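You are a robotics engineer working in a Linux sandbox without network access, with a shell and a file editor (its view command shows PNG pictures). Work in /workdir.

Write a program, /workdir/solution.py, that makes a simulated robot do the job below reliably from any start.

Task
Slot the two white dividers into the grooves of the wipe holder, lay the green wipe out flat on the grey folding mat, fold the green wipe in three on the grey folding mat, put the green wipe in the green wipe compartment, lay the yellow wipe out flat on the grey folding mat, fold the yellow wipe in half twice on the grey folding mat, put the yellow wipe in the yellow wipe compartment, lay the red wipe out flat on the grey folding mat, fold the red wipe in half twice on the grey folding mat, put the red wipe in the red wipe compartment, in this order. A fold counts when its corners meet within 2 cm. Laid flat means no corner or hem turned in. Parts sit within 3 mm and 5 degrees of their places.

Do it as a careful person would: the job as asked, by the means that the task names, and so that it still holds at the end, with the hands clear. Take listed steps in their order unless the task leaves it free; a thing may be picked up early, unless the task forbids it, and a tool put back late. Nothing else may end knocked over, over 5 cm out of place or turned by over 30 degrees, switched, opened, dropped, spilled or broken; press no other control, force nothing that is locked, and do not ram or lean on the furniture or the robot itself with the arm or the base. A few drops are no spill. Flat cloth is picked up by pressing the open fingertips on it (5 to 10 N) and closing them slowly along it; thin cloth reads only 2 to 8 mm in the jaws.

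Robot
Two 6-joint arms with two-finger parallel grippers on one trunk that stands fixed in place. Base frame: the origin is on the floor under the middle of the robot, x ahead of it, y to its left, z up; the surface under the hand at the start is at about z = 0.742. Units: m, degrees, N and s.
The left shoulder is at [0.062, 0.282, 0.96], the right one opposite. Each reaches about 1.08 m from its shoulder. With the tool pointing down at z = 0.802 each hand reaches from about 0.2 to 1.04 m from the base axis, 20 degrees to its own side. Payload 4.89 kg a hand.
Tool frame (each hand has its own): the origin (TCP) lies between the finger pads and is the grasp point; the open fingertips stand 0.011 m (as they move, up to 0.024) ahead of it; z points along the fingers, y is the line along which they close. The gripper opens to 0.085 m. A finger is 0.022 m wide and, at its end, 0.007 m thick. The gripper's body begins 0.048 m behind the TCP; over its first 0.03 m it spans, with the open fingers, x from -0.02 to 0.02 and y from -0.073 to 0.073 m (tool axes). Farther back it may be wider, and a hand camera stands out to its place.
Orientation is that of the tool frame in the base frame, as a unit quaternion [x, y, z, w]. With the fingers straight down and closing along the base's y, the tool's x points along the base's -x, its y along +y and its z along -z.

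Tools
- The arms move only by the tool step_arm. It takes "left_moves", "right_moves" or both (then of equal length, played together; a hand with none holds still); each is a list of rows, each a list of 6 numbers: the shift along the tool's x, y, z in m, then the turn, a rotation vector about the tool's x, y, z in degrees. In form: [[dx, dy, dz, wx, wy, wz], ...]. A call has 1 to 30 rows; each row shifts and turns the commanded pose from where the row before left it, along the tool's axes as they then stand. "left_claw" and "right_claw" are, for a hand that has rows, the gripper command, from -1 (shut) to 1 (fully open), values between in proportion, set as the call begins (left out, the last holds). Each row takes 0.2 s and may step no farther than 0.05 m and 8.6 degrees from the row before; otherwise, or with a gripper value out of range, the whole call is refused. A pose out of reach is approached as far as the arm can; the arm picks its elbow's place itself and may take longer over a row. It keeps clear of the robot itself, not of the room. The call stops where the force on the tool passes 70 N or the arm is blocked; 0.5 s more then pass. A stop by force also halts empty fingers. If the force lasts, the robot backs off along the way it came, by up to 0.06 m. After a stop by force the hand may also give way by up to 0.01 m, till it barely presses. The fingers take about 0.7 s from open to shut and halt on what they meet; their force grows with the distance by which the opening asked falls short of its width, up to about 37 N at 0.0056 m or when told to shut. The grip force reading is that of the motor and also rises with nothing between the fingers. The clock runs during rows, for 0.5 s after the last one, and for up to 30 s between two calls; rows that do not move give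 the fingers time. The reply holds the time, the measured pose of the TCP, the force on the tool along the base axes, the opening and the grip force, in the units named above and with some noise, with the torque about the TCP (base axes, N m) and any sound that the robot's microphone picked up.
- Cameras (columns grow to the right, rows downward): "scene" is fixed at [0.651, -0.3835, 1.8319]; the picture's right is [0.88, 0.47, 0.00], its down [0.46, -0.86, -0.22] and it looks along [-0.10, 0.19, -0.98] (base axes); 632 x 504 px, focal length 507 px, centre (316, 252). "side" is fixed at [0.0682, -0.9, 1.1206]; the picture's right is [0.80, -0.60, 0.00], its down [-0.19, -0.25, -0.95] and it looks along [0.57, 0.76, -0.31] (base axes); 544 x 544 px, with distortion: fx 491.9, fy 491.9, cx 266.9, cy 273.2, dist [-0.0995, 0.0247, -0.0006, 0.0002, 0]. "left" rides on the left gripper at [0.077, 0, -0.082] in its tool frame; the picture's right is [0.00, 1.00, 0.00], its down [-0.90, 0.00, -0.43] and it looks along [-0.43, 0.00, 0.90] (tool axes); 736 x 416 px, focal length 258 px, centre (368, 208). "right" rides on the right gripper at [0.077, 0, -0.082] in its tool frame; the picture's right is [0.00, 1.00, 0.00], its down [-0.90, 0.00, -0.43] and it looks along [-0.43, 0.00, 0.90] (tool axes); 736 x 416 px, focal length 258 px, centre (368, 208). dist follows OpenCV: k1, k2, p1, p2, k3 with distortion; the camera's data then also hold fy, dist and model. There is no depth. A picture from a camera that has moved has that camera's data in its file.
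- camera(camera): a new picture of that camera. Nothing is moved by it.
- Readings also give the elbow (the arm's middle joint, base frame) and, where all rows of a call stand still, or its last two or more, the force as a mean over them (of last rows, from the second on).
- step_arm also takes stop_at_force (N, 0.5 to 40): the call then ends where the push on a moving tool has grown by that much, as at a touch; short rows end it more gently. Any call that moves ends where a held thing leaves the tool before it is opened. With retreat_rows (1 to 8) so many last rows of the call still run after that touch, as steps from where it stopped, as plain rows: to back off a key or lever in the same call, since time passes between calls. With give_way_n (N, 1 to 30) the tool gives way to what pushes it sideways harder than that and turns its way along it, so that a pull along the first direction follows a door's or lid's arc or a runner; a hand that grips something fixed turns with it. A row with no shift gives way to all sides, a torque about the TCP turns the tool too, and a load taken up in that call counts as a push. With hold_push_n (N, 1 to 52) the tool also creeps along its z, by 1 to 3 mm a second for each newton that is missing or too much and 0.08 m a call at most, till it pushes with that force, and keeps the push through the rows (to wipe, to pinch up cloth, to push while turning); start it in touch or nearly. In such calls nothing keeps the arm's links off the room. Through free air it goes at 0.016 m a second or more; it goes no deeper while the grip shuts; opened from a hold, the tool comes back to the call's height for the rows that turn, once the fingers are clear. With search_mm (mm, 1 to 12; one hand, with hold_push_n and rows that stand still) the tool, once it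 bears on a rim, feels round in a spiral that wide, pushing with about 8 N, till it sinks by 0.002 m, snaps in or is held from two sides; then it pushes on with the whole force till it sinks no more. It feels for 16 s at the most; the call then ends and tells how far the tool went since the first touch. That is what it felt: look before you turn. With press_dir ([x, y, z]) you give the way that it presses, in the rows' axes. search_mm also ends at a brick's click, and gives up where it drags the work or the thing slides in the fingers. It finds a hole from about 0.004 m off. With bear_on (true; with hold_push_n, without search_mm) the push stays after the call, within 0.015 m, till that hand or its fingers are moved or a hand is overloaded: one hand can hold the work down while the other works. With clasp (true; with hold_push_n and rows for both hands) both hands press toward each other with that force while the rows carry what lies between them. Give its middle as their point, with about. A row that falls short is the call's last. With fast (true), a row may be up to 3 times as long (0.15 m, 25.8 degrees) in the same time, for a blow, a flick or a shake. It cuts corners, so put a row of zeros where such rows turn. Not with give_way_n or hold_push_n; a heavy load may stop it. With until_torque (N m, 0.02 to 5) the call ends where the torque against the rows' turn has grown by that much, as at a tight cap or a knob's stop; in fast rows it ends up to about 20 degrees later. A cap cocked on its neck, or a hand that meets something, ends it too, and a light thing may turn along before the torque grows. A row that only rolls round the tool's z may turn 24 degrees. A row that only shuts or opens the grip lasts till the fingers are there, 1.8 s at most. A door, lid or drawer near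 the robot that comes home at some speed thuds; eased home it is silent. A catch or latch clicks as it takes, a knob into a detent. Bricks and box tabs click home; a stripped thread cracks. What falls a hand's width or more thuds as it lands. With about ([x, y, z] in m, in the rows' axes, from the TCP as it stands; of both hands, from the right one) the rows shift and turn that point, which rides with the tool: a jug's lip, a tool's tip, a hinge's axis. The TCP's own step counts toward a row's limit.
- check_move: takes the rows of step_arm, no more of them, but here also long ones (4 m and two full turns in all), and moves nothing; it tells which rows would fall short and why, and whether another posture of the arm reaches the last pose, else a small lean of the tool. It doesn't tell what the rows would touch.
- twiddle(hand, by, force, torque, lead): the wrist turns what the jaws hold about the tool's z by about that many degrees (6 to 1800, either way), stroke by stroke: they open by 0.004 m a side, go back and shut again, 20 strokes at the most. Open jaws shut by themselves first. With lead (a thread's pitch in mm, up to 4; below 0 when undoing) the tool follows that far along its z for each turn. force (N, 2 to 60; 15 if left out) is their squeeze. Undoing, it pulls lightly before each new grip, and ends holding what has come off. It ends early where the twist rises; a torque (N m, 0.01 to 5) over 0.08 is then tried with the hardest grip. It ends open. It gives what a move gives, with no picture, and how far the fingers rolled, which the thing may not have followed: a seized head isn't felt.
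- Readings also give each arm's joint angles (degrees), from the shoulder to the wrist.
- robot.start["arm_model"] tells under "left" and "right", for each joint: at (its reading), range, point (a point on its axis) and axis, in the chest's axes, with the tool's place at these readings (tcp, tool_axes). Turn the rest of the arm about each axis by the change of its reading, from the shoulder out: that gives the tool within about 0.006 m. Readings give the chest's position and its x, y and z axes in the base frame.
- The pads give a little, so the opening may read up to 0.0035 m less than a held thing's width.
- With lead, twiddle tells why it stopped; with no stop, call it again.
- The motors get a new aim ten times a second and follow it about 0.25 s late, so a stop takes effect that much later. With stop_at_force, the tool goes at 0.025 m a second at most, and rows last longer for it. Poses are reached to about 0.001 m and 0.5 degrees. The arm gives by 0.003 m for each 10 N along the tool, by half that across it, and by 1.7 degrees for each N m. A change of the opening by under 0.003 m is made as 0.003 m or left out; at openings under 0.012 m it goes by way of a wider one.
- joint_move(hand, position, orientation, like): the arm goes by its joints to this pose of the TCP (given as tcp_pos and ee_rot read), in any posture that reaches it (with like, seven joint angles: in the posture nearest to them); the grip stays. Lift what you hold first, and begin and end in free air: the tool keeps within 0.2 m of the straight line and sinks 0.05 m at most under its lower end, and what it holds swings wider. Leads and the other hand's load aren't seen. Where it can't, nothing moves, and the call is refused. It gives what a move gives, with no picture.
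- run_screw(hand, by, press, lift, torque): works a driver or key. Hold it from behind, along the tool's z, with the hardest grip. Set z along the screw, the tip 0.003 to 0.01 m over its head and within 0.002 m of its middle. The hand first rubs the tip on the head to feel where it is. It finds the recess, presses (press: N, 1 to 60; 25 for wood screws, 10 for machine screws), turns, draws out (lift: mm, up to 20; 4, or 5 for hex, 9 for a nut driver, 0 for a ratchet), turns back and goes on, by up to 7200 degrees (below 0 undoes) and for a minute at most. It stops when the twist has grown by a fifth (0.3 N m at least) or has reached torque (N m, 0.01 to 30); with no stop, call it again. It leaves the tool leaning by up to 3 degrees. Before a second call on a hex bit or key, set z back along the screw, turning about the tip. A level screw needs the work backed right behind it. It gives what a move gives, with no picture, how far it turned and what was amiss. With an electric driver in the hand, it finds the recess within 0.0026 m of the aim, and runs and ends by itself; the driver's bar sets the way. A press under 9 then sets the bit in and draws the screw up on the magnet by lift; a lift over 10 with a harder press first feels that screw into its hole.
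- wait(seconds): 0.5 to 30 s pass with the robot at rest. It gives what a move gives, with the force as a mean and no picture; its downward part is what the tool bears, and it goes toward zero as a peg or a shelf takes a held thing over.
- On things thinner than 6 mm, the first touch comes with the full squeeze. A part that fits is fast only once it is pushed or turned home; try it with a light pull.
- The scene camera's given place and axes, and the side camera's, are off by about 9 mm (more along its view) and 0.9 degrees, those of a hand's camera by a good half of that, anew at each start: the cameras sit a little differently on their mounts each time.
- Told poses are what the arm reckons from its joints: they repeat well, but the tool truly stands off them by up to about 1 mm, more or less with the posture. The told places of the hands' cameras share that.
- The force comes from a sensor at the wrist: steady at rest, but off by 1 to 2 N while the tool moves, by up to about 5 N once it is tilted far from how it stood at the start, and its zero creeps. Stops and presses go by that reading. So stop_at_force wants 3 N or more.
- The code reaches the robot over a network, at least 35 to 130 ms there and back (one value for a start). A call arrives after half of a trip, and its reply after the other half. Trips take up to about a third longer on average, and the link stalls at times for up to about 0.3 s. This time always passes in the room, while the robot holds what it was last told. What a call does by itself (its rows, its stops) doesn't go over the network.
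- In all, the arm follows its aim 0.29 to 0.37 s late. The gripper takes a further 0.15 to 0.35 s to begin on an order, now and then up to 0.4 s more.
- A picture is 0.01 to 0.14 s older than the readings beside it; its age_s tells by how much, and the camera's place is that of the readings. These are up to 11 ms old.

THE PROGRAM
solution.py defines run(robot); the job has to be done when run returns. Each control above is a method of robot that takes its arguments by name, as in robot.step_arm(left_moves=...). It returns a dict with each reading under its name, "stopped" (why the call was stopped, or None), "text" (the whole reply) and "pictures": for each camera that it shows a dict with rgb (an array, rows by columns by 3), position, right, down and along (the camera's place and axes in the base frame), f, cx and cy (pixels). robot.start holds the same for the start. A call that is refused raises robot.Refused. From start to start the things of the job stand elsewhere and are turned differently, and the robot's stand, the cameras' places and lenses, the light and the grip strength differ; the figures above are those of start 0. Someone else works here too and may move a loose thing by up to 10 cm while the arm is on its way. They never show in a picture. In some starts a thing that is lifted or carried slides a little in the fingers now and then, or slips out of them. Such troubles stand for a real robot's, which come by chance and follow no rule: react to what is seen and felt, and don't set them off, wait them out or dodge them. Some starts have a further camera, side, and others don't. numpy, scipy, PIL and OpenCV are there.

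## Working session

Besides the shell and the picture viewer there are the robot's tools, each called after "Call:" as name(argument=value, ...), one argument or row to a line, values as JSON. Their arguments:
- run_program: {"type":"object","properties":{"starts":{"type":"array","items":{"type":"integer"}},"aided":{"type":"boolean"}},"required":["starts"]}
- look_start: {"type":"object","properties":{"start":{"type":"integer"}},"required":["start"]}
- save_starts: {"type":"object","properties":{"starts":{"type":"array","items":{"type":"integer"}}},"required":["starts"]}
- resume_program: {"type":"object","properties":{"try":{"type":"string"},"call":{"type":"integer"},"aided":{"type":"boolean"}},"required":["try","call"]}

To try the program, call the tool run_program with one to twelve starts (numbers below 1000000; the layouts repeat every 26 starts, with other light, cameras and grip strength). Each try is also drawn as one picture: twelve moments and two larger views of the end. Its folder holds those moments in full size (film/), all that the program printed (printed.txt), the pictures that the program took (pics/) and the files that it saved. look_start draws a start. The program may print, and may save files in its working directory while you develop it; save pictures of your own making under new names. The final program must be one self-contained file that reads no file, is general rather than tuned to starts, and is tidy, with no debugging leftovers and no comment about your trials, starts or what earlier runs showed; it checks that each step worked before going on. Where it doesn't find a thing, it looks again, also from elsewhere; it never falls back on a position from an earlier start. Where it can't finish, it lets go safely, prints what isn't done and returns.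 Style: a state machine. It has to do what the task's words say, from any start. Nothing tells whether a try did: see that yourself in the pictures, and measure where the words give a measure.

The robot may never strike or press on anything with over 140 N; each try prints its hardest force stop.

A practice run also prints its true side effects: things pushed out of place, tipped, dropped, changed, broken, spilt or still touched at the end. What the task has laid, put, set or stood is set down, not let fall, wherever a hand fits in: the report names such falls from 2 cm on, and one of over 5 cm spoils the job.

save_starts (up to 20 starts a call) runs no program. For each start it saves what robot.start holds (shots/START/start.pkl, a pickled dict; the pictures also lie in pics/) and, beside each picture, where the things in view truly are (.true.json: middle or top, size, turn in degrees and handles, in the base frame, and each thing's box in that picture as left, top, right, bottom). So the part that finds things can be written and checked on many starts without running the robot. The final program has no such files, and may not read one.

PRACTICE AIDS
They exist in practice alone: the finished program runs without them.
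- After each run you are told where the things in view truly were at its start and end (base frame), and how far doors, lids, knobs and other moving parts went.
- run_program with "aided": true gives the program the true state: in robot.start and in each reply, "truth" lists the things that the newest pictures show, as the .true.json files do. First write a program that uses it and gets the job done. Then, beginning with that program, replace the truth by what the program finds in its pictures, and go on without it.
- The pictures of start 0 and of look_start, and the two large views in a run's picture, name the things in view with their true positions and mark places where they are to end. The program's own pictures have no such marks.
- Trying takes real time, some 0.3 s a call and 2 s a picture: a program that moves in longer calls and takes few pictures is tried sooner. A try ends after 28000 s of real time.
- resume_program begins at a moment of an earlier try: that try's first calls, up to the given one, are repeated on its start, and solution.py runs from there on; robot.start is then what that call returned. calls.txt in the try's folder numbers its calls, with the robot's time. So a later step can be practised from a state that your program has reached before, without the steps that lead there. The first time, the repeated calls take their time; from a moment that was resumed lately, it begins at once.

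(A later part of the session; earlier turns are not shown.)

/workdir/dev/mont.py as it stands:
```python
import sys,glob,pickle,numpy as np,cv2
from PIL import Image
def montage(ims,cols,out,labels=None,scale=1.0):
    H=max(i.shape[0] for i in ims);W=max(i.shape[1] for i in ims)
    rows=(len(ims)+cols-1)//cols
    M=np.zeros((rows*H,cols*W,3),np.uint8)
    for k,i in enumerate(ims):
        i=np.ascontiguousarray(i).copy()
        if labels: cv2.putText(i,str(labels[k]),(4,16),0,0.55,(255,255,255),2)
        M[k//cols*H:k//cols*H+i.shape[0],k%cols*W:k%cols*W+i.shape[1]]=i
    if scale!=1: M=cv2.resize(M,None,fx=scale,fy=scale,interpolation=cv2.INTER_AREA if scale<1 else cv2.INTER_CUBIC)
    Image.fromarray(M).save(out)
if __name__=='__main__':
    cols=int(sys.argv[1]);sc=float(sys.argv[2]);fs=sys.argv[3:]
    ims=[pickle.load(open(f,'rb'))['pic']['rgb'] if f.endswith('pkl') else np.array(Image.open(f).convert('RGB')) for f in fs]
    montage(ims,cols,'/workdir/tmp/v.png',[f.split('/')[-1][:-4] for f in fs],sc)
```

```bash
cd /workdir && cat src/k_job.py src/i_flat.py
```

```text
# ---------------------------------------------------------------- the job

class State(Enum):
    SURVEY = auto()
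    CHECK_SLOT = auto()
    TAKE_DIVIDER = auto()
    SLOT_DIVIDER = auto()
    INSPECT_WIPE = auto()
    DRAW_OUT = auto()
    SPREAD = auto()
    STROKE = auto()
    FOLD = auto()
    CHECK_FOLD = auto()
    STOW = auto()
    CHECK_STOWED = auto()
    DONE = auto()
    GIVE_UP = auto()


# How often a state may be entered for one divider or wipe, and where to go on when it fails.
LIMITS = {State.SURVEY: (3, State.SURVEY),
          State.CHECK_SLOT: (10, State.CHECK_SLOT),
          State.TAKE_DIVIDER: (6, State.CHECK_SLOT),
          State.SLOT_DIVIDER: (6, State.CHECK_SLOT),
          State.INSPECT_WIPE: (P['looks'], State.INSPECT_WIPE),
          State.DRAW_OUT: (15, State.INSPECT_WIPE),
          State.SPREAD: (25, State.INSPECT_WIPE),
          State.STROKE: (12, State.INSPECT_WIPE),
          State.FOLD: (14, State.CHECK_FOLD),
          State.CHECK_FOLD: (24, State.INSPECT_WIPE),
          State.STOW: (8, State.CHECK_FOLD),
          State.CHECK_STOWED: (8, State.CHECK_STOWED)}


class Job:
    """The state machine. Each state's method does one step and returns the next state."""

    def __init__(self, robot):
        self.cell = Cell(robot)
        self.cloth, self.dividers = Cloth(self.cell), Dividers(self.cell)
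        self.slots, self.colours = list(range(len(SLOTS))), list(FOLDS)
        self.visits = Counter()
        self.previous = None
        self.flattener = self.folder = self.sheet = self.grips = None
        self.folds = 0

    def run(self, state=State.SURVEY):
        while state in LIMITS:
            limit, on_failure = LIMITS[state]
            self.visits[state] += 1
            if self.visits[state] > limit:
                break
            log('STATE', state.name, self.colours[:1], round(self.cell.arms.reading['t']))  #DBG
            try:
                following = getattr(self, state.name.lower())()
            except (StepFailed, self.cell.robot.Refused) as failure:
                print(f"{state.name.lower().replace('_', ' ')}: {failure}")
                log('FAILED', failure)  #DBG
                self.free_hands()
                following = on_failure
            self.previous, state = state, following
        self.finish()

    def free_hands(self):
        try:
            if self.slots:
                self.dividers.let_go()
            else:
                self.cloth.let_go()
        except (StepFailed, self.cell.robot.Refused) as failure:
            print(f"letting go: {failure}")

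    def finish(self):
        self.free_hands()
        try:
            self.cell.travel({h: self.cell.parked(h) for h in HANDS})
        except (StepFailed, self.cell.robot.Refused) as failure:
            print(f"parking: {failure}")
        left_over = [f"divider {k + 1}" for k in self.slots] + [f"the {colour} wipe" for colour in self.colours]
        print("Not done: " + ", ".join(left_over) if left_over else "Done.")
        log('END', left_over, round(self.cell.arms.reading['t']))  #DBG

    def next_thing(self):
        self.visits.clear()
        if self.slots:
            return State.TAKE_DIVIDER
        if not self.colours:
            return State.DONE
        self.flattener = Flattener(self.cell, self.cloth, self.colours[0])
        self.folder = Folder(self.cell, self.cloth, self.colours[0])
        return State.INSPECT_WIPE

    def survey(self):
        self.cell.survey()
        return self.next_thing()

    def take_divider(self):
        self.dividers.pick(self.dividers.locate())
        return State.SLOT_DIVIDER

    def slot_divider(self):
        self.dividers.insert(self.slots[0], self.visits[State.SLOT_DIVIDER] - 1)
        return State.CHECK_SLOT

    def check_slot(self):
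        if not self.dividers.is_seated(self.slots[0]):
            return State.TAKE_DIVIDER
        self.slots.pop(0)
        return self.next_thing()

    def find_wipe(self):
        """The wipe's outline: over the mat first, then all over the table, and from close by."""
        cell, colour = self.cell, self.colours[0]
        for hand, place in (("left", (0.0, 0.0)), ("left", (0.1, 0.3)), ("right", (0.05, -0.35)), ("left", (0.3, 0.0))):
            view = cell.look_at(hand, cell.mat.place(place), 0.45)
            shape, whole = wipe_shape(view, colour, cell.holder, cell.mat.origin)
            if whole and dist(shape.middle, cell.mat.origin) < 0.15:
                return shape
            shape, _ = wipe_shape(view, colour, cell.holder, cell.mat.place((0.15, 0.0)), 0.6)
            if shape:
                hand = "left" if cell.mat.local(shape.middle)[1] > -0.1 else "right"
                view = cell.look_at(hand, shape.middle, 0.36, heading(shape.middle - cell.arms.shoulder[hand][:2]))
                shape, _ = wipe_shape(view, colour, cell.holder, shape.middle, 0.3)
                if shape:
                    return shape
        raise StepFailed(f"the {colour} wipe was not found")

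    def inspect_wipe(self):
        mat, shape = self.cell.mat, self.find_wipe()
        dbg_fold(self.cell, self.colours[0], 'look0')  #DBG
        sheet = self.sheet = Sheet(shape)
        self.folds = 0
        on_mat = np.all(np.abs(mat.local(shape.points)) < np.add(MAT_HALF, 0.004))
        log('SHEET', (1000 * sheet.sides).round(), 'miss', (1000 * sheet.missing).round(), 'dent', (1000 * sheet.dents).round(), round(1000 * sheet.skew), on_mat)  #DBG
        if sheet.is_flat() and on_mat and sheet.is_square_to(mat):
            return State.FOLD
        if sheet.is_open() and on_mat and 0.010 <= sheet.missing.max() < 0.035 and self.previous is not State.STROKE:
            return State.STROKE
        if dist(shape.middle, mat.origin) > 0.2 or self.flattener.is_stuck(shape):
            return State.DRAW_OUT
        self.grips = self.flattener.spreading_grips(shape)
        return State.SPREAD if self.grips else State.DRAW_OUT

    def draw_out(self):
        self.flattener.draw_out(self.sheet.shape)
        return State.INSPECT_WIPE

    def spread(self):
        self.flattener.spread(self.sheet.shape, self.grips)
        return State.INSPECT_WIPE

    def stroke(self):
        self.flattener.stroke_corners(self.sheet)
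        return State.INSPECT_WIPE

    def fold(self):
        self.folder.fold(self.sheet, self.folds)
        self.folds += 1
        return State.CHECK_FOLD

    def check_fold(self):
        self.sheet = self.folder.measure(self.folds) if self.folds else None
        if self.sheet is None:
            return State.INSPECT_WIPE
        return State.FOLD if self.folds < len(FOLDS[self.colours[0]]) - 1 else State.STOW

    def stow(self):
        self.folder.stow(self.sheet)
        return State.CHECK_STOWED

    def check_stowed(self):
        if not self.folder.is_stowed() and P['redo']:
            return State.INSPECT_WIPE
        self.colours.pop(0)
        return self.next_thing()


def run(robot):
    Job(robot).run()

# ---------------------------------------------------------------- laying a wipe out flat

KEEP_OUT_MIDDLE, KEEP_OUT_HALF = (0.035, 0.0), (0.215, 0.176)       # the holder with the dividers' rack


class Sheet:
    """A wipe's outline, compared with the quadrilateral that its sides make."""

    def __init__(self, shape):
        self.shape, self.corners = shape, shape.frame_corners()
        following = np.roll(self.corners, -1, axis=0)
        self.sides = np.linalg.norm(following - self.corners, axis=1)
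        self.middle = self.corners.mean(axis=0)
        self.missing = np.array([-shape.depth(c) for c in self.corners])
        self.dents = np.array([max(-shape.depth(a + t * (b - a)) for t in np.linspace(0.15, 0.85, 15))
                               for a, b in zip(self.corners, following)])
        diagonals = np.linalg.norm(self.corners[:2] - self.corners[2:], axis=1)
        self.skew = abs(diagonals[0] - diagonals[1])

    def is_open(self):
        return self.sides.min() > 0.85 * WIPE_SIDE and np.ptp(self.sides) < 0.025 and self.dents.max() < 0.015

    def is_flat(self):
        return (self.is_open() and np.ptp(self.sides) < 0.014 and self.skew < 0.02
                and self.dents.max() < 0.007 and self.missing.max() < 0.010)

    def is_square_to(self, frame):
        return abs(wrap(heading(self.corners[1] - self.corners[0]) - frame.turn, 90)) < 12

    def size_in(self, frame):
        """The lengths of the right and the left side, and those of the near and the far side."""
        near_right, far_right, far_left, near_left = self.in_frame(frame)
        return np.array([(dist(near_right, far_right), dist(near_left, far_left)),
                         (dist(near_right, near_left), dist(far_right, far_left))])

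    def in_frame(self, frame):
        """The corners in the order near right, far right, far left, near left."""
        first = np.argmin(frame.local(self.corners).sum(axis=1))
        return np.roll(self.corners, -first, axis=0)


def squareness(corner):
    """From 0 to 1: how much a corner of the outline looks like one of the wipe's own."""
    angle = np.exp(-0.5 * ((corner.angle - 90) / 9) ** 2)
    sharp = np.exp(-0.5 * (max(0.0, corner.blunt - 0.004) / 0.005) ** 2)
    return float(angle * sharp * np.interp(min(corner.lengths), (0.0, 0.05), (0.3, 1.0)))


@dataclass(frozen=True)
class Hold:
    """A place on the outline where a hand may pinch; `along` is the way of the edge there."""
    point: np.ndarray
    inward: np.ndarray
    along: np.ndarray


def edge_hold(shape, index):
    return Hold(shape.points[index], shape.inward(index), perp(shape.inward(index)))


def corner_hold(corner, side, distance=None):
    along = corner.edges[side]
    return Hold(corner.point + (P['hold'] if distance is None else distance) * along, perp(along) * (1, -1)[side], along)


def pair_grips(first, second, mat):
    """Shares two holds out to the hands, so that spreading turns the wipe over where it can."""
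    options = []
    for left, right in ((first, second), (second, first)):
        line = wrap(heading(left.point - right.point) - mat.turn - 90)
        turned_over = sum(np.sign(cross(hold.inward, left.point - right.point)) for hold in (left, right))
        options.append((abs(line) - 12 * turned_over, left, right, line))
    _, left, right, line = min(options, key=lambda option: option[0])
    lean, grips = spreading_lean(dist(left.point, right.point)), {}
    for h, hold in (("left", left), ("right", right)):
        facing = mat.turn + line - 90 * SIDE[h]
        grips[h] = Grip(hold.point, hold.inward, facing + wrap(heading(hold.along) - facing, 180), lean=lean)
    return grips


def spreading_choices(shape, mat):
    """Pairs of holds by which the wipe may be spread, each with a score."""
    corners = [c for c in shape.corners() if squareness(c) > 0.15]
    for k, a in enumerate(corners):
        for b in corners[:k]:
            way, apart = unit(b.point - a.point), dist(a.point, b.point)
            if apart < WIPE_SIDE + 0.025:
                sides = [int(np.argmax([edge @ w for edge in c.edges])) for c, w in ((a, way), (b, -way))]
                facing = min(a.edges[sides[0]] @ way, -b.edges[sides[1]] @ way)
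                score = squareness(a) * squareness(b) * np.interp(facing, (-0.3, 0.9), (0.4, 1.0))
                yield score * (1.0 if sides[0] != sides[1] else 0.7), corner_hold(a, sides[0]), corner_hold(b, sides[1])
        for side, length in enumerate(a.lengths):
            length = min(length, WIPE_SIDE)
            yield (0.45 * squareness(a) * length / WIPE_SIDE, corner_hold(a, side),
                   corner_hold(a, side, length - 0.025))
        for index in range(0, len(shape.points), 15):
            hold = edge_hold(shape, index)
            way, apart = unit(hold.point - a.point), dist(hold.point, a.point)
            side = int(np.argmax([edge @ way for edge in a.edges]))
            if apart < WIPE_SIDE and abs(hold.along @ way) > 0.5 and shape.depth(hold.point + BITE * hold.inward) > 0.008:
                yield 0.1 * squareness(a) * apart / WIPE_SIDE, corner_hold(a, side), hold


def hanging_choices(shape):
    """Holds by which one hand may take up the wipe: score, hold and the layers to reckon with."""
    for corner in shape.corners():
        if corner.angle > 60 and corner.blunt < 0.012:
            for side, length in enumerate(corner.lengths):
                yield (0.4 + squareness(corner)) * np.interp(length, (0.0, 0.1), (0.7, 1.0)), corner_hold(corner, side, 0.03), 2
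    for index in range(0, len(shape.points), 20):
        hold = edge_hold(shape, index)
        outlying = dist(hold.point, shape.middle) / WIPE_SIDE
        if shape.depth(hold.point + BITE * hold.inward) > 0.008:
            yield 0.4 * outlying, hold, 2
        for depth in (0.04, 0.07):
            middle = hold.point + depth * hold.inward
            if shape.depth(middle) > 0.025:
                for way in (hold.inward, hold.along):
                    yield 0.1 * outlying / (1 + 20 * depth), Hold(middle - BITE / 2 * way, way, perp(way)), 0


class Flattener:
    """Lays a crumpled wipe out on the mat, by hanging it from one hand or spreading it between two."""

    def __init__(self, cell, cloth, colour):
        self.cell, self.cloth, self.colour = cell, cloth, colour
        self.chance = np.random.default_rng(0)
        self.missed = []        # where pinches failed since the wipe was last lifted
        self.areas = []         # of the outlines from which it was spread

    def is_stuck(self, shape):
        """Spreading does not open a wipe whose layers come up together."""
        return len(self.areas) >= 3 and max(*self.areas[-2:], shape.area) < 1.1 * self.areas[-3]

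    def placed(self, hand, grip):
        """The grip, set on the ground under it; None where the hand does not fit or reach."""
        holder, middle = self.cell.holder, grip.edge + 0.4 * BITE * grip.inward
        across = Frame(middle, heading(grip.inward))
        hand_corners = holder.local(across.place(rectangle((0.0, 0.0), (0.052, 0.024))))
        if self.cell.mat.local(across.place(rectangle((0.0, 0.0), (0.027, 0.011))))[:, 0].min() < -MAT_HALF[0] - 0.018:
            return None
        if (np.abs(hand_corners - KEEP_OUT_MIDDLE) - KEEP_OUT_HALF).max(axis=1).min() > 0.0:
            return self.cloth.fitted(hand, grip)
        for colour, half in COMPARTMENT_HALF.items():
            if np.all(np.abs(hand_corners - LABELS[colour]) < half):
                return self.cloth.fitted(hand, replace(grip, ground=FLOOR_Z))
        return None

    def best(self, choices):
        """The best choice of grips that the hands can make; chance keeps it from going round in circles."""
        def worth(choice):
            score, grips = choice
            misses = sum(dist(grip.edge, place) < 0.025 for grip in grips.values() for place in self.missed)
            return score * self.chance.uniform(0.85, 1.15) * 0.4 ** misses

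        for score, grips in sorted(choices, key=worth, reverse=True):
            grips = {h: self.placed(h, grip) for h, grip in grips.items()}
            if all(grips.values()):
                log('CHOICE', round(score, 2), [(h[0], self.cell.mat.local(g.edge).round(3), round(g.yaw), g.layers) for h, g in grips.items()])  #DBG
                return grips
        return None

    def take(self, grips, shape):
        self.missed += [grip.edge for grip in grips.values()]
        self.cloth.pinch(grips, self.colour, shape)
        self.missed = []

    def spreading_grips(self, shape):
        choices = []
        for score, first, second in spreading_choices(shape, self.cell.mat):
            if dist(first.point, second.point) > 0.11:
                grips = pair_grips(first, second, self.cell.mat)
                line = grips["left"].edge - grips["right"].edge
                turned_over = sum(np.sign(cross(grip.inward, line)) for grip in grips.values())
                choices.append((score * (0.8 + 0.1 * turned_over), grips))
        return self.best(choices)

    def spread(self, shape, grips):
        self.take(grips, shape)
        self.areas.append(shape.area)
        self.cloth.spread()

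    def draw_out(self, shape):
        choices, top_layer_only = [], self.is_stuck(shape)
        for score, hold, layers in hanging_choices(shape):
            for hand in HANDS:
                azimuth = heading(hold.point - self.cell.arms.shoulder[hand][:2])
                grip = Grip(hold.point, hold.inward, azimuth + wrap(heading(hold.along) - azimuth, 180), layers)
                weight = 1.0 if SIDE[hand] * (self.cell.mat.local(hold.point)[1] + 0.1) > 0 else 0.3
                choices.append((score * weight * (0.01 if top_layer_only and layers else 1.0), {hand: grip}))
        grips = self.best(choices)
        if grips is None:
            raise StepFailed("no hand can get at the wipe")
        self.take(grips, shape)
        self.areas = []
        self.cloth.draw_out(*grips)

    def stroke_corners(self, sheet):
        for corner, missing in zip(sheet.corners, sheet.missing):
            if missing > 0.007:
                way = unit(corner - sheet.middle)
                hand = "left" if self.cell.mat.local(corner)[1] > 0 else "right"
                self.cloth.stroke(hand, corner - (2 * missing + 0.035) * way, corner + 0.008 * way)
```

```bash
cd /workdir && cat src/c_camera.py src/e_cell.py src/g_shape.py
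```

```text
# ---------------------------------------------------------------- cameras

MAT_Z = 0.741
CELL = 0.001                # metres per pixel of a top view
FINGER_SHADE = np.array([(0, 416), (0, 400), (175, 325), (250, 247), (292, 247), (292, 300), (262, 380),
                         (474, 380), (444, 300), (444, 247), (492, 247), (565, 325), (736, 400), (736, 416)])


class View:
    """A picture with its camera. `error` holds the camera's shift and turn on its mount,
    in its own axes, and the share by which its focal length is off."""

    def __init__(self, name, picture, error):
        self.name, self.picture, self.rgb = name, picture, np.asarray(picture["rgb"])
        told = np.column_stack([picture[k] for k in ("right", "down", "along")])
        self.axes = told @ Rotation.from_rotvec(error[3:6]).as_matrix()
        self.position = np.asarray(picture["position"]) + told @ error[:3]
        self.centre = np.array([picture["cx"], picture["cy"]]) - 0.5
        self.focal = picture["f"] * (1 + error[6])

    def with_error(self, error):
        return View(self.name, self.picture, error)

    def project(self, points):
        local = (np.asarray(points) - self.position) @ self.axes
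        return self.centre + self.focal * local[..., :2] / np.maximum(local[..., 2:], 1e-3)

    def rays(self, pixels):
        flat = (np.asarray(pixels, float) - self.centre) / self.focal
        return np.concatenate([flat, np.ones_like(flat[..., :1])], axis=-1) @ self.axes.T

    def on_plane(self, pixels, z):
        rays = self.rays(pixels)
        return self.position + rays * (np.asarray(z)[..., None] - self.position[2]) / rays[..., 2:]

    def clear(self):
        """1 where the picture shows the room, 0 where the hand's own fingers are."""
        mask = np.ones(self.rgb.shape[:2], np.float32)
        if self.name in HANDS:
            cv2.fillPoly(mask, [FINGER_SHADE.astype(np.int32)], 0.0)
            if self.picture.get("opening", FULL_OPENING) < 0.08:
                mask[228:, 250:492] = 0.0
        return mask

    def sample(self, image, points):
        pixels = self.project(points).astype(np.float32)
        return cv2.remap(np.asarray(image, np.float32), pixels[..., 0], pixels[..., 1], cv2.INTER_LINEAR)


@dataclass(frozen=True)
class Frame:
    """A place and a turn (degrees) on the table."""
    origin: np.ndarray
    turn: float = 0.0

    def direction(self, local):
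        local = np.asarray(local, float)
        return local[..., :1] * toward(self.turn) + local[..., 1:2] * toward(self.turn + 90)

    def place(self, local):
        return self.origin + self.direction(local)

    def local(self, points):
        shift = np.asarray(points)[..., :2] - self.origin
        return np.stack([shift @ toward(self.turn), shift @ toward(self.turn + 90)], axis=-1)


class TopView:
    """A picture redrawn as seen from straight above; columns run along x and rows along y."""

    def __init__(self, view, middle, half, z=MAT_Z, cell=CELL):
        self.view, self.cell = view, cell
        self.corner = np.asarray(middle, float)[:2] - half
        steps = np.arange(int(2 * half / cell)) * cell
        x, y = np.meshgrid(self.corner[0] + steps, self.corner[1] + steps)
        self.grid = np.dstack([x, y, np.full_like(x, z)])
        self.rgb = view.sample(view.rgb, self.grid)
        self.seen = view.sample(view.clear(), self.grid) > 0.99

    def to_table(self, pixels):
        return self.corner + np.asarray(pixels, float) * self.cell

    def to_pixels(self, points):
        return (np.asarray(points)[..., :2] - self.corner) / self.cell

    def covered_by(self, frame, half_size):
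        return np.all(np.abs(frame.local(self.grid)) <= half_size, axis=-1)


def lifted(points, z):
    points = np.asarray(points, float)
    return np.concatenate([points, np.full_like(points[..., :1], z)], axis=-1)


def rectangle(middle, half_size):
    return np.asarray(middle) + np.array([(-1, -1), (1, -1), (1, 1), (-1, 1)]) * np.asarray(half_size)


def find_edges(view, image, points, outward, z, reach, contrast):
    """Looks along `outward` from each point for a rise of the image; gives the pixels and which were found."""
    steps = np.linspace(-reach, reach, 2 * int(reach / 0.0004) + 1)
    lines = lifted(points[:, None] + outward[:, None] * steps[:, None], z)
    profile = view.sample(image, lines)
    slope = ndimage.gaussian_filter1d(profile, 2.5, axis=1, order=1, mode="nearest")
    best = np.clip(slope.argmax(axis=1), 1, len(steps) - 2)
    rows = np.arange(len(points))
    before, peak, after = (slope[rows, best + k] for k in (-1, 0, 1))
    offset = steps[best] + (steps[1] - steps[0]) * 0.5 * (after - before) / np.maximum(2 * peak - before - after, 1e-6)
    rise = profile[rows, np.minimum(best + 6, len(steps) - 1)] - profile[rows, np.maximum(best - 6, 0)]
    found = (view.sample(view.clear(), lines).min(axis=1) > 0.99) & (rise > contrast) & (np.abs(offset) < reach)
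    return view.project(lifted(points + outward * offset[:, None], z)), found


# ---------------------------------------------------------------- the work cell

TRAVEL_Z = 0.90             # a TCP at this height clears everything on the table


class Cell:
    """The arms and the cameras, with what is known of the holder and the mat."""

    def __init__(self, robot):
        self.robot = robot
        self.arms = Arms(robot)
        self.errors = {name: np.zeros(7) for name in ("scene", *HANDS)}
        self.gains = {name: np.ones(3) for name in self.errors}
        self.holder = self.mat = None

    def look(self, camera):
        reply = self.robot.camera(camera=camera)
        picture = dict(reply["pictures"][camera])
        picture["rgb"] = np.asarray(picture["rgb"], np.float32) * self.gains[camera].astype(np.float32)
        if camera in HANDS:
            picture["opening"] = self.arms.opening(camera)
        view = View(camera, picture, self.errors[camera])
        dbg_look(self, view, reply)  #DBG
        return view

    def travel(self, goals, opening=FULL_OPENING):
        """Takes empty hands to their goals, by way of a height that is clear."""
        arms = self.arms
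        low = {h: arms.aim[h].raised(max(0.0, TRAVEL_Z - 0.04 - arms.aim[h].pos[2])) for h in goals}
        if any(dist(low[h].pos, arms.aim[h].pos) > 0.02 for h in goals):
            arms.move({h: arms.within_reach(h, low[h]) for h in goals}, step=0.1, fast=True)
        paths = {}
        for h, goal in goals.items():
            over = [p.at_height(max(p.pos[2], TRAVEL_Z)) for p in (arms.aim[h], goal)]
            paths[h] = [arms.within_reach(h, p) for p in over] + [goal]
        for _ in range(2):
            arms.move(paths, step=0.13, opening=opening, fast=True)
            if all(dist(arms.measured(h).pos, goals[h].pos) < 0.008 for h in goals):
                return
            paths = goals
        raise StepFailed("a hand did not get to its place")

    def parked(self, hand):
        """A pose beside the mat, out of the other hand's way."""
        middle = self.mat.origin if self.mat else (0.55, 0.0)
        return Pose(np.array([0.48, middle[1] + SIDE[hand] * 0.42, 1.05]))

    def viewpoint(self, hand, target, height, yaw=0.0, z=MAT_Z):
        """The pose whose camera, `height` above the target, has it in the middle of its clear field."""
        shift = 0.077 - 0.19 * height
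        pose = Pose(at(np.asarray(target)[:2] + shift * toward(yaw), z + height - 0.082), yaw)
        return self.arms.within_reach(hand, pose)

    def look_at(self, hand, target, height, yaw=0.0):
        """A picture from above the target, with the other hand out of the way."""
        self.travel({hand: self.viewpoint(hand, target, height, yaw), OTHER[hand]: self.parked(OTHER[hand])})
        return self.look(hand)

    def survey(self):
        """Finds the holder and the mat, and calibrates the cameras on their edges."""
        self.travel({h: self.parked(h) for h in HANDS})
        views = self._first_sight()
        holder, mat = self.holder, self.mat
        rounds = [(mat.origin, 0.45, 0.0, holder.place((-0.03, 0.0)), 0.36, 0.0),
                  (mat.place((0.0, -0.08)), 0.30, -80.0, holder.place((-0.01, -0.08)), 0.24, -90.0),
                  (mat.place((-0.04, 0.06)), 0.26, 60.0, holder.place((-0.01, -0.02)), 0.22, 90.0)]
        for left_target, left_height, left_yaw, right_target, right_height, right_yaw in rounds:
            self.travel({"left": self.viewpoint("left", left_target, left_height, left_yaw),
                         "right": self.viewpoint("right", right_target, right_height, right_yaw)})
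            views += [self.look(h) for h in HANDS]
        holder = find_holder(views[-5]) or holder
        mat = find_mat(views[-6]) or mat
        sightings = []
        for view in views:
            guesses = (self.holder, self.mat) if view.name == "scene" else (holder, mat)
            for marks, guess in zip((HOLDER_MARKS, MAT_MARKS), guesses):
                _, pixels, found = marks.trace(view, guess)
                if found.sum() >= 12:
                    sightings.append((view, marks, pixels, found))
        holder, mat, errors, misfit = adjust(sightings, holder, mat)
        log('survey', holder, mat, {k: (v * 1000).round(1).tolist() for k, v in errors.items()}, misfit, [(v.name[0], int(f.sum())) for v, _, _, f in sightings])  #DBG
        if misfit > 0.001 or not set(HANDS) <= set(errors):
            raise StepFailed("the pictures of the holder and the mat do not agree")
        self.holder, self.mat = holder, mat
        self.errors.update(errors)
        for name in self.gains:
            self._balance([v.with_error(self.errors[name]) for v in views if v.name == name])

    def _first_sight(self):
        """A rough idea of the holder and the mat: from the scene camera, else from the hands'."""
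        views = [self.look("scene")]
        self.holder, self.mat = find_holder(views[0]), find_mat(views[0])
        if self.holder and self.mat:
            return views
        for hand, y in (("right", -0.35), ("right", -0.1), ("left", 0.1), ("left", 0.35)):
            view = self.look_at(hand, (0.6, y), 0.5)
            self.holder, self.mat = self.holder or find_holder(view), self.mat or find_mat(view)
            if self.holder and self.mat:
                return []
        raise StepFailed("the holder or the mat was not found")

    def _balance(self, views):
        """Takes out a camera's colour cast, with the grey mat as the reference."""
        tops = [TopView(view, self.mat.origin, 0.15, cell=0.005) for view in views]
        grey = np.concatenate([top.rgb[top.seen] for top in tops] or [np.zeros((0, 3))])
        if len(grey) > 200:
            grey = np.median(grey, axis=0)
            self.gains[views[0].name] *= grey.mean() / grey * MAT_TINT


# ---------------------------------------------------------------- the outline of a wipe

WIPE_SIDE = 0.275


@dataclass
class Corner:
    """A point of an outline where two straight stretches meet."""
    point: np.ndarray
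    edges: tuple            # unit vectors along the two stretches, away from the point
    lengths: tuple          # how far each of them stays straight
    angle: float
    blunt: float            # how far the outline stays behind the point


def line_through(points):
    middle = points.mean(axis=0)
    along = np.linalg.svd(points - middle, full_matrices=False)[2][0]
    return middle, along * np.sign(along @ (points[-1] - points[0]))


def meeting(first, second):
    (p, u), (q, v) = first, second
    return p + u * cross(q - p, v) / cross(u, v)


class Shape:
    """The outline of a wipe on the table, anticlockwise, with a point every millimetre."""

    def __init__(self, outline):
        outline = ndimage.gaussian_filter1d(np.asarray(outline, float), 1.5, axis=0, mode="wrap")
        if cv2.contourArea(outline.astype(np.float32), oriented=True) < 0:
            outline = outline[::-1]
        loop = np.vstack([outline, outline[:1]])
        run = np.r_[0.0, np.cumsum(np.linalg.norm(np.diff(loop, axis=0), axis=1))]
        steps = np.arange(0.0, run[-1], 0.001)
        self.points = np.c_[np.interp(steps, run, loop[:, 0]), np.interp(steps, run, loop[:, 1])]
        self._millimetres = (1000 * self.points).astype(np.float32)
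        moments = cv2.moments(self._millimetres)
        self.area = moments["m00"] * 1e-6
        self.middle = np.array([moments["m10"], moments["m01"]]) / moments["m00"] / 1000

    def depth(self, point):
        """How far the point is inside the outline; below zero it is outside."""
        return cv2.pointPolygonTest(self._millimetres, tuple(1000.0 * np.asarray(point[:2])), True) / 1000

    def stretch(self, index, first, last):
        """The points from `first` to `last` millimetres on from a point; negative counts backward."""
        way = 1 if last >= first else -1
        return self.points[(index + np.arange(first, last + way, way)) % len(self.points)]

    def inward(self, index, span=12):
        ends = self.stretch(index, -span, span)
        return perp(unit(ends[-1] - ends[0]))

    def corners(self):
        before = self.points - np.roll(self.points, 20, axis=0)
        after = np.roll(self.points, -20, axis=0) - self.points
        bend = np.degrees(np.arctan2(cross(before.T, after.T), (before * after).sum(axis=1)))
        peaks = np.flatnonzero((bend > 35) & (bend == ndimage.maximum_filter1d(bend, 41, mode="wrap")))
        corners = []
        for index in peaks:
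            lines = [line_through(self.stretch(index, 10 * way, 50 * way)) for way in (1, -1)]
            angle = np.degrees(np.arccos(np.clip(lines[0][1] @ lines[1][1], -1, 1)))
            if 25 < angle < 140:
                point = meeting(*lines)
                reaches = [self._straight(index, way, point) for way in (1, -1)]
                corners.append(Corner(point, tuple(line[1] for line in lines), tuple(reaches), angle, -self.depth(point)))
        return corners

    def frame_corners(self):
        """The corners, anticlockwise, of the quadrilateral that the middle parts of four sides make."""
        corners = cv2.boxPoints(cv2.minAreaRect(self._millimetres)) / 1000.0
        if cross(corners[1] - corners[0], corners[2] - corners[1]) < 0:
            corners = corners[::-1]
        for band in (0.03, 0.012):
            lines = []
            for a, b in zip(corners, np.roll(corners, -1, axis=0)):
                along, aside = (self.points - a) @ unit(b - a) / dist(a, b), cross(unit(b - a), (self.points - a).T)
                chosen = np.flatnonzero((np.abs(along - 0.5) < 0.36) & (np.abs(aside) < band))
                lines.append(line_through(self.points[chosen]) if len(chosen) > 20 else (a, unit(b - a)))
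            corners = np.array([meeting(lines[k - 1], lines[k]) for k in range(4)])
        return corners

    def _straight(self, index, way, start):
        length = 0.0
        for last in range(30, 300, 5):
            points = self.stretch(index, 8 * way, last * way)
            sway = cross(unit(points[-1] - start), (points - start).T)
            if np.abs(sway).max() > 0.004 + 0.02 * last / 1000:
                break
            length = dist(points[-1], start)
        return length


def wipe_mask(top, colour):
    smooth = cv2.GaussianBlur(top.rgb, (0, 0), 0.001 / top.cell)
    return colour_mask(smooth, colour, {"green": 0.2, "yellow": 0.36, "red": 0.3}[colour]) & top.seen


def wipe_shape(view, colour, holder, near, half=0.36, z=MAT_Z):
    """The outline of a wipe, and whether all of it is in view; or (None, False)."""
    top = TopView(view, near, half, z, cell=CELL if half < 0.4 else 2 * CELL)
    speck = 0.0021 / top.cell
    mask = opened(closed(opened(wipe_mask(top, colour), speck), 2 * speck), speck)
    label = top.covered_by(Frame(holder.place(LABELS[colour]), holder.turn), np.add(LABEL_HALF, 0.012))
    for outline in outlines(mask)[:3]:
        if (filled(outline, mask.shape) & ~label).sum() * top.cell ** 2 > 0.003:
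            border = grown(~np.pad(top.seen, 1), 3)[1:-1, 1:-1]
            cut = border[outline[:, 1].astype(int), outline[:, 0].astype(int)].mean()
            return Shape(top.to_table(outline)), cut < 0.01
    return None, False


def has_moved(view, colour, shape):
    """Whether a close picture shows bare ground where the wipe was."""
    top = TopView(view, shape.middle, 0.25, cell=0.003)
    inside = ~grown(~filled(top.to_pixels(shape.points), top.seen.shape), 5) & ~grown(~top.seen, 6)
    inside &= np.linalg.norm(top.grid[..., :2] - view.position[:2], axis=-1) < 0.16
    bare = inside & ~wipe_mask(top, colour)
    log('moved?', int(inside.sum()), int(bare.sum()))  #DBG
    return bare.sum() > max(60, 0.15 * inside.sum())
```

```bash
cd /workdir && cat dev/e34.py dev/xv.py dev/restore.py dev/full.py dev/one.py dev/plan.py dev/folds.py; ls runs | tail -20; nproc; free -g | head -2
```

```text
def run(robot):
    cell = restore(robot, '025_start22'); arms = cell.arms; cloth = Cloth(cell); colour = P['colour'] = 'red'; mat = cell.mat
    v = variant(); P['film'] = 'r'; P['snaps'] = False; F = Folder(cell, cloth, colour)
    dl, dr = [(0.004, 0.004), (0.008, 0.008), (-0.004, 0.004)][v]
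    s = see(cell, colour, 'flat'); nr, fr, fl, nl = s.in_frame(mat)
    right, left = (nr + fr) / 2, (nl + fl) / 2; leftward = unit(left - right); x = toward(mat.turn)
    grips = {"left": Ridge(left - 0.015 * leftward + dl * x, heading(-leftward)), "right": Ridge(right + 0.015 * leftward + dr * x, heading(leftward))}
    cloth.pinch(grips, colour, s.shape); dbg_now(cell, colour, 'pinched')
    snap(robot, 'right', (slice(190, 300), slice(288, 448)))
    arms.move({h: arms.aim[h].raised(0.03) for h in HANDS}, step=0.02); snap(robot, 'right', (slice(190, 300), slice(288, 448)))
    F.drape(F.landings[0], 45, 0.008); F.slip_off(x)
    F.measure(1)
run = guarded(run)


def variant():
    """atomic counter"""
    for k in range(100):
        try:
            os.mkdir(f'/workdir/tmp/var/{k}'); return k
        except FileExistsError: pass
def corners(cell, colour, tag):
    t = TRUTH.get(colour + ' wipe'); dbg_fold(cell, colour, tag + ' top %.0f' % (1000 * (t['top_z'] - MAT_Z)))
def see(cell, colour, tag, height=0.45, hand='left'):
    v = cell.look_at(hand, cell.mat.origin, height); corners(cell, colour, tag)
    s = Sheet(wipe_shape(v, colour, cell.holder, cell.mat.origin)[0])
    log('OUT', (1000 * cell.mat.local(s.in_frame(cell.mat))).round().astype(int).tolist())
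    return s


def restore(robot, run_dir):
    import glob
    k = int(run_dir.split('start')[1]) % 26
    if 'arm_model' not in robot.start:
        s0 = pickle.load(open(f'/workdir/shots/{k}/start.pkl', 'rb'))
        robot.start['arm_model'] = s0['arm_model']
        robot.start.setdefault('chest position', s0['chest position'])
    cell = Cell(robot)
    for f in sorted(glob.glob(f'/workdir/runs/{run_dir}/look*.pkl')):
        d = pickle.load(open(f, 'rb'))
        if d['mat'] is None: continue
        cell.errors[d['name']], cell.gains[d['name']] = d['error'], d['gains']
        cell.mat, cell.holder = Frame(*d['mat']), Frame(*d['holder'])
    return cell
P['redo'] = False; LIMITS[State.INSPECT_WIPE] = (18, State.INSPECT_WIPE)
_next = Job.next_thing
def _nt(self):
    P['colour'] = self.colours[0] if self.colours else None
    return _next(self)
Job.next_thing = _nt
run = guarded(run)

class OneJob(Job):
    def next_thing(self):
        self.slots = []
        P['colour'] = self.colours[0] if self.colours else None
        return Job.next_thing(self)
def run(robot):
    k = start_number()
    P['redo'] = False; LIMITS[State.INSPECT_WIPE] = (7, State.INSPECT_WIPE)
    job = OneJob(robot)
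    job.colours, extra = PLAN[k]
    P.update(extra)
    job.run()
run = guarded(run)
_cf = Job.check_fold
def _check(self):
    s = _cf(self)
    return State.DONE if s is State.INSPECT_WIPE and self.folds else s
Job.check_fold = _check
PLAN = {14: (['yellow'], {}), 9: (['red'], {}), 16: (['green'], {'gbite': 0.052}), 10: (['yellow'], {}), 23: (['yellow'], {}), 8: (['red'], {})}
"""fold / stow lines: python3 dev/folds.py RUN colourletter starts..."""
import sys,re,os
run,c=sys.argv[1:3]
pat=os.environ.get('PAT',r'turned |dragged|look[12] |STOWED|OUT|BEYOND|FAILED|HANG|PINCH|lean|pinched|STEP')
for k in sys.argv[3:]:
    print('==',k); col=None; st=None; last=None
    for l in open(f'runs/{run}_start{k}/log.txt'):
        l=re.sub(r'^\[ *\d+\] +','',l.rstrip())
        m=re.search(r"STATE (\w+) \['(.)",l)
        if m:
            st,col=m.groups()
            if col in c and st=='FOLD' and last and 'look0' in last: print(last); last=None
            continue
        if col is None or col not in c: continue
        l=re.sub(r'\.0\b|\.(?=[ \]])','',l); l=re.sub(r' +',' ',l).replace("'",'').replace(', ',',').replace('[ ','[').replace('TRUE ','')
        if l.startswith('look0'): last=l
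        elif st in('STOW','FOLD','CHECK_FOLD','CHECK_STOWED') and re.match(pat,l):
            print(' '+l, end='\n' if not re.match('PINCH|lean|BEYOND|look[12]',l) else '')
073_start22
074_start22
075_start22
076_start22
077_start22
078_start10
078_start14
078_start19
078_start23
078_start8
078_start9
079_start10
079_start14
079_start16
079_start23
079_start8
079_start9
080_start22
081_start22
082_start22
2
               total        used        free      shared  buff/cache   available
Mem:               3           0           3           0           0           3
```

```bash
cd /workdir && cat dev/load.py; ls runs/079_start23 | head -50 | tr '\n' ' '; python3 - <<'E'
import pickle,glob
f=sorted(glob.glob('runs/079_start23/look*.pkl'))
for g in f[-14:-6]:
    d=pickle.load(open(g,'rb')); print(g, d['truth'].get('yellow wipe'))
E
du -sh runs; ls runs | wc -l
```

```text
import sys,pickle,glob,json,os
sys.path.insert(0,'/workdir/dev')
from mont import montage
for f in ['a_head','dbg']+[os.path.basename(p)[:-3] for p in sorted(glob.glob('/workdir/src/[b-z]_*.py'))]:
    exec(compile(open(f'/workdir/src/{f}.py').read(),f,'exec'))
def log(*a): print(*a)
def start_truth(i):
    T={}
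    for c in ('scene','left','right'):
        for t in json.load(open(f'/workdir/shots/{i}/pics/000_{c}.true.json'))['things']: T.setdefault(t['name'],t)
    return T
calls.txt film film.png log.txt look001_scene.pkl look002_left.pkl look003_right.pkl look004_left.pkl look005_right.pkl look006_left.pkl look007_right.pkl look008_left.pkl look009_left.pkl look010_left.pkl look011_left.pkl look012_left.pkl look013_left.pkl look014_left.pkl look015_left.pkl look016_left.pkl look017_right.pkl look018_right.pkl look019_right.pkl look020_right.pkl look021_right.pkl look022_right.pkl look023_right.pkl pics printed.txt snap01.jpg snap02.jpg solution.py runs/079_start23/look010_left.pkl {'name': 'yellow wipe', 'centre': [0.479, 0.278, 0.757], 'corners': [[0.384, 0.355, 0.741], [0.426, 0.229, 0.741], [0.559, 0.216, 0.751], [0.562, 0.37, 0.751]], 'top_z': 0.797, 'own_corners': [[0.471, 0.247, 0.741], [0.559, 0.216, 0.751], [0.514, 0.382, 0.741], [0.384, 0.355, 0.741]], 'lies_open': 0.33}
runs/079_start23/look011_left.pkl {'name': 'yellow wipe', 'centre': [0.584, -0.036, 0.752], 'corners': [[0.47, -0.17, 0.742], [0.579, -0.161, 0.752], [0.694, 0.076, 0.744], [0.686, 0.103, 0.742]], 'top_z': 0.771, 'own_corners': [[0.546, -0.089, 0.742], [0.47, -0.17, 0.742], [0.496, -0.013, 0.742], [0.67, 0.097, 0.763]], 'lies_open': 0.47}
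runs/079_start23/look012_left.pkl {'name': 'yellow wipe', 'centre': [0.584, -0.036, 0.752], 'corners': [[0.47, -0.17, 0.742], [0.579, -0.161, 0.752], [0.694, 0.076, 0.744], [0.686, 0.103, 0.742]], 'top_z': 0.771, 'own_corners': [[0.546, -0.089, 0.742], [0.47, -0.17, 0.742], [0.496, -0.013, 0.742], [0.67, 0.097, 0.763]], 'lies_open': 0.47}
runs/079_start23/look013_left.pkl {'name': 'yellow wipe', 'centre': [0.62, -0.041, 0.748], 'corners': [[0.46, -0.059, 0.754], [0.655, -0.219, 0.744], [0.696, 0.031, 0.762], [0.628, 0.1, 0.745]], 'top_z': 0.773, 'own_corners': [[0.46, -0.059, 0.754], [0.663, -0.217, 0.754], [0.583, 0.009, 0.747], [0.651, 0.085, 0.742]], 'lies_open': 0.59}
runs/079_start23/look014_left.pkl {'name': 'yellow wipe', 'centre': [0.62, -0.041, 0.748], 'corners': [[0.46, -0.059, 0.754], [0.655, -0.219, 0.744], [0.696, 0.031, 0.762], [0.628, 0.1, 0.745]], 'top_z': 0.773, 'own_corners': [[0.46, -0.059, 0.754], [0.663, -0.217, 0.754], [0.583, 0.009, 0.747], [0.651, 0.085, 0.742]], 'lies_open': 0.59}
runs/079_start23/look015_left.pkl {'name': 'yellow wipe', 'centre': [0.541, -0.087, 0.743], 'corners': [[0.399, -0.222, 0.743], [0.663, -0.226, 0.742], [0.686, 0.042, 0.743], [0.409, 0.054, 0.743]], 'top_z': 0.756, 'own_corners': [[0.686, 0.042, 0.743], [0.671, -0.216, 0.743], [0.399, -0.222, 0.743], [0.409, 0.054, 0.743]], 'lies_open': 0.98}
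runs/079_start23/look016_left.pkl {'name': 'yellow wipe', 'centre': [0.541, -0.087, 0.743], 'corners': [[0.399, -0.222, 0.743], [0.663, -0.226, 0.742], [0.686, 0.042, 0.743], [0.409, 0.054, 0.743]], 'top_z': 0.756, 'own_corners': [[0.686, 0.042, 0.743], [0.671, -0.216, 0.743], [0.399, -0.222, 0.743], [0.409, 0.054, 0.743]], 'lies_open': 0.98}
runs/079_start23/look017_right.pkl {'name': 'yellow wipe', 'centre': [0.538, -0.093, 0.744], 'corners': [[0.474, 0.044, 0.75], [0.477, -0.231, 0.756], [0.613, -0.23, 0.742], [0.611, 0.044, 0.747]], 'top_z': 0.756, 'own_corners': [[0.476, 0.045, 0.749], [0.481, -0.223, 0.751], [0.477, -0.231, 0.756], [0.474, 0.044, 0.75]], 'lies_open': 0.52}
3.8G	runs
149
```

```bash
cd /workdir && cat > tmp/flat_ix.py <<'E'
import pickle,glob,numpy as np
out=[]
for f in sorted(glob.glob('runs/*/look*.pkl')):
    try: d=pickle.load(open(f,'rb'))
    except Exception: continue
    if not d.get('mat') or d['name']=='scene' or 'error' not in d: continue
    pic=d['pic']; h=pic['position'][2]-0.741
    for c in ('green','yellow','red'):
        t=d['truth'].get(c+' wipe')
        if t and t['lies_open']>=0.93 and h>0.25 and np.linalg.norm(np.array(t['centre'][:2])-d['mat'][0])<0.06:
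            out.append((f,c,round(h,2),t['lies_open']))
pickle.dump(out,open('tmp/flat_ix.pkl','wb')); print(len(out))
import collections
print(collections.Counter((o[0].split('/')[1].split('_')[1],o[1]) for o in out))
E
time python3 tmp/flat_ix.py
```

```text
157
Counter({('start9', 'red'): 14, ('start22', 'red'): 11, ('start123', 'yellow'): 10, ('start23', 'yellow'): 9, ('start0', 'green'): 7, ('start121', 'red'): 7, ('start9', 'green'): 6, ('start121', 'yellow'): 6, ('start125', 'yellow'): 6, ('start14', 'green'): 5, ('start24', 'red'): 5, ('start3', 'green'): 4, ('start14', 'yellow'): 4, ('start3', 'red'): 4, ('start125', 'green'): 4, ('start4', 'yellow'): 3, ('start17', 'red'): 3, ('start116', 'green'): 3, ('start116', 'red'): 3, ('start118', 'yellow'): 3, ('start19', 'green'): 3, ('start1', 'green'): 2, ('start5', 'red'): 2, ('start8', 'green'): 2, ('start10', 'green'): 2, ('start16', 'yellow'): 2, ('start113', 'red'): 2, ('start116', 'yellow'): 2, ('start118', 'green'): 2, ('start8', 'red'): 2, ('start1', 'yellow'): 1, ('start14', 'red'): 1, ('start22', 'green'): 1, ('start22', 'yellow'): 1, ('start3', 'yellow'): 1, ('start9', 'yellow'): 1, ('start1', 'red'): 1, ('start11', 'green'): 1, ('start13', 'green'): 1, ('start15', 'red'): 1, ('start18', 'green'): 1, ('start20', 'green'): 1, ('start21', 'green'): 1, ('start113', 'green'): 1, ('start113', 'yellow'): 1, ('start118', 'red'): 1, ('start121', 'green'): 1, ('start123', 'green'): 1, ('start10', 'yellow'): 1})
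real	0m8.363s
user	0m0.371s
sys	0m1.204s
```

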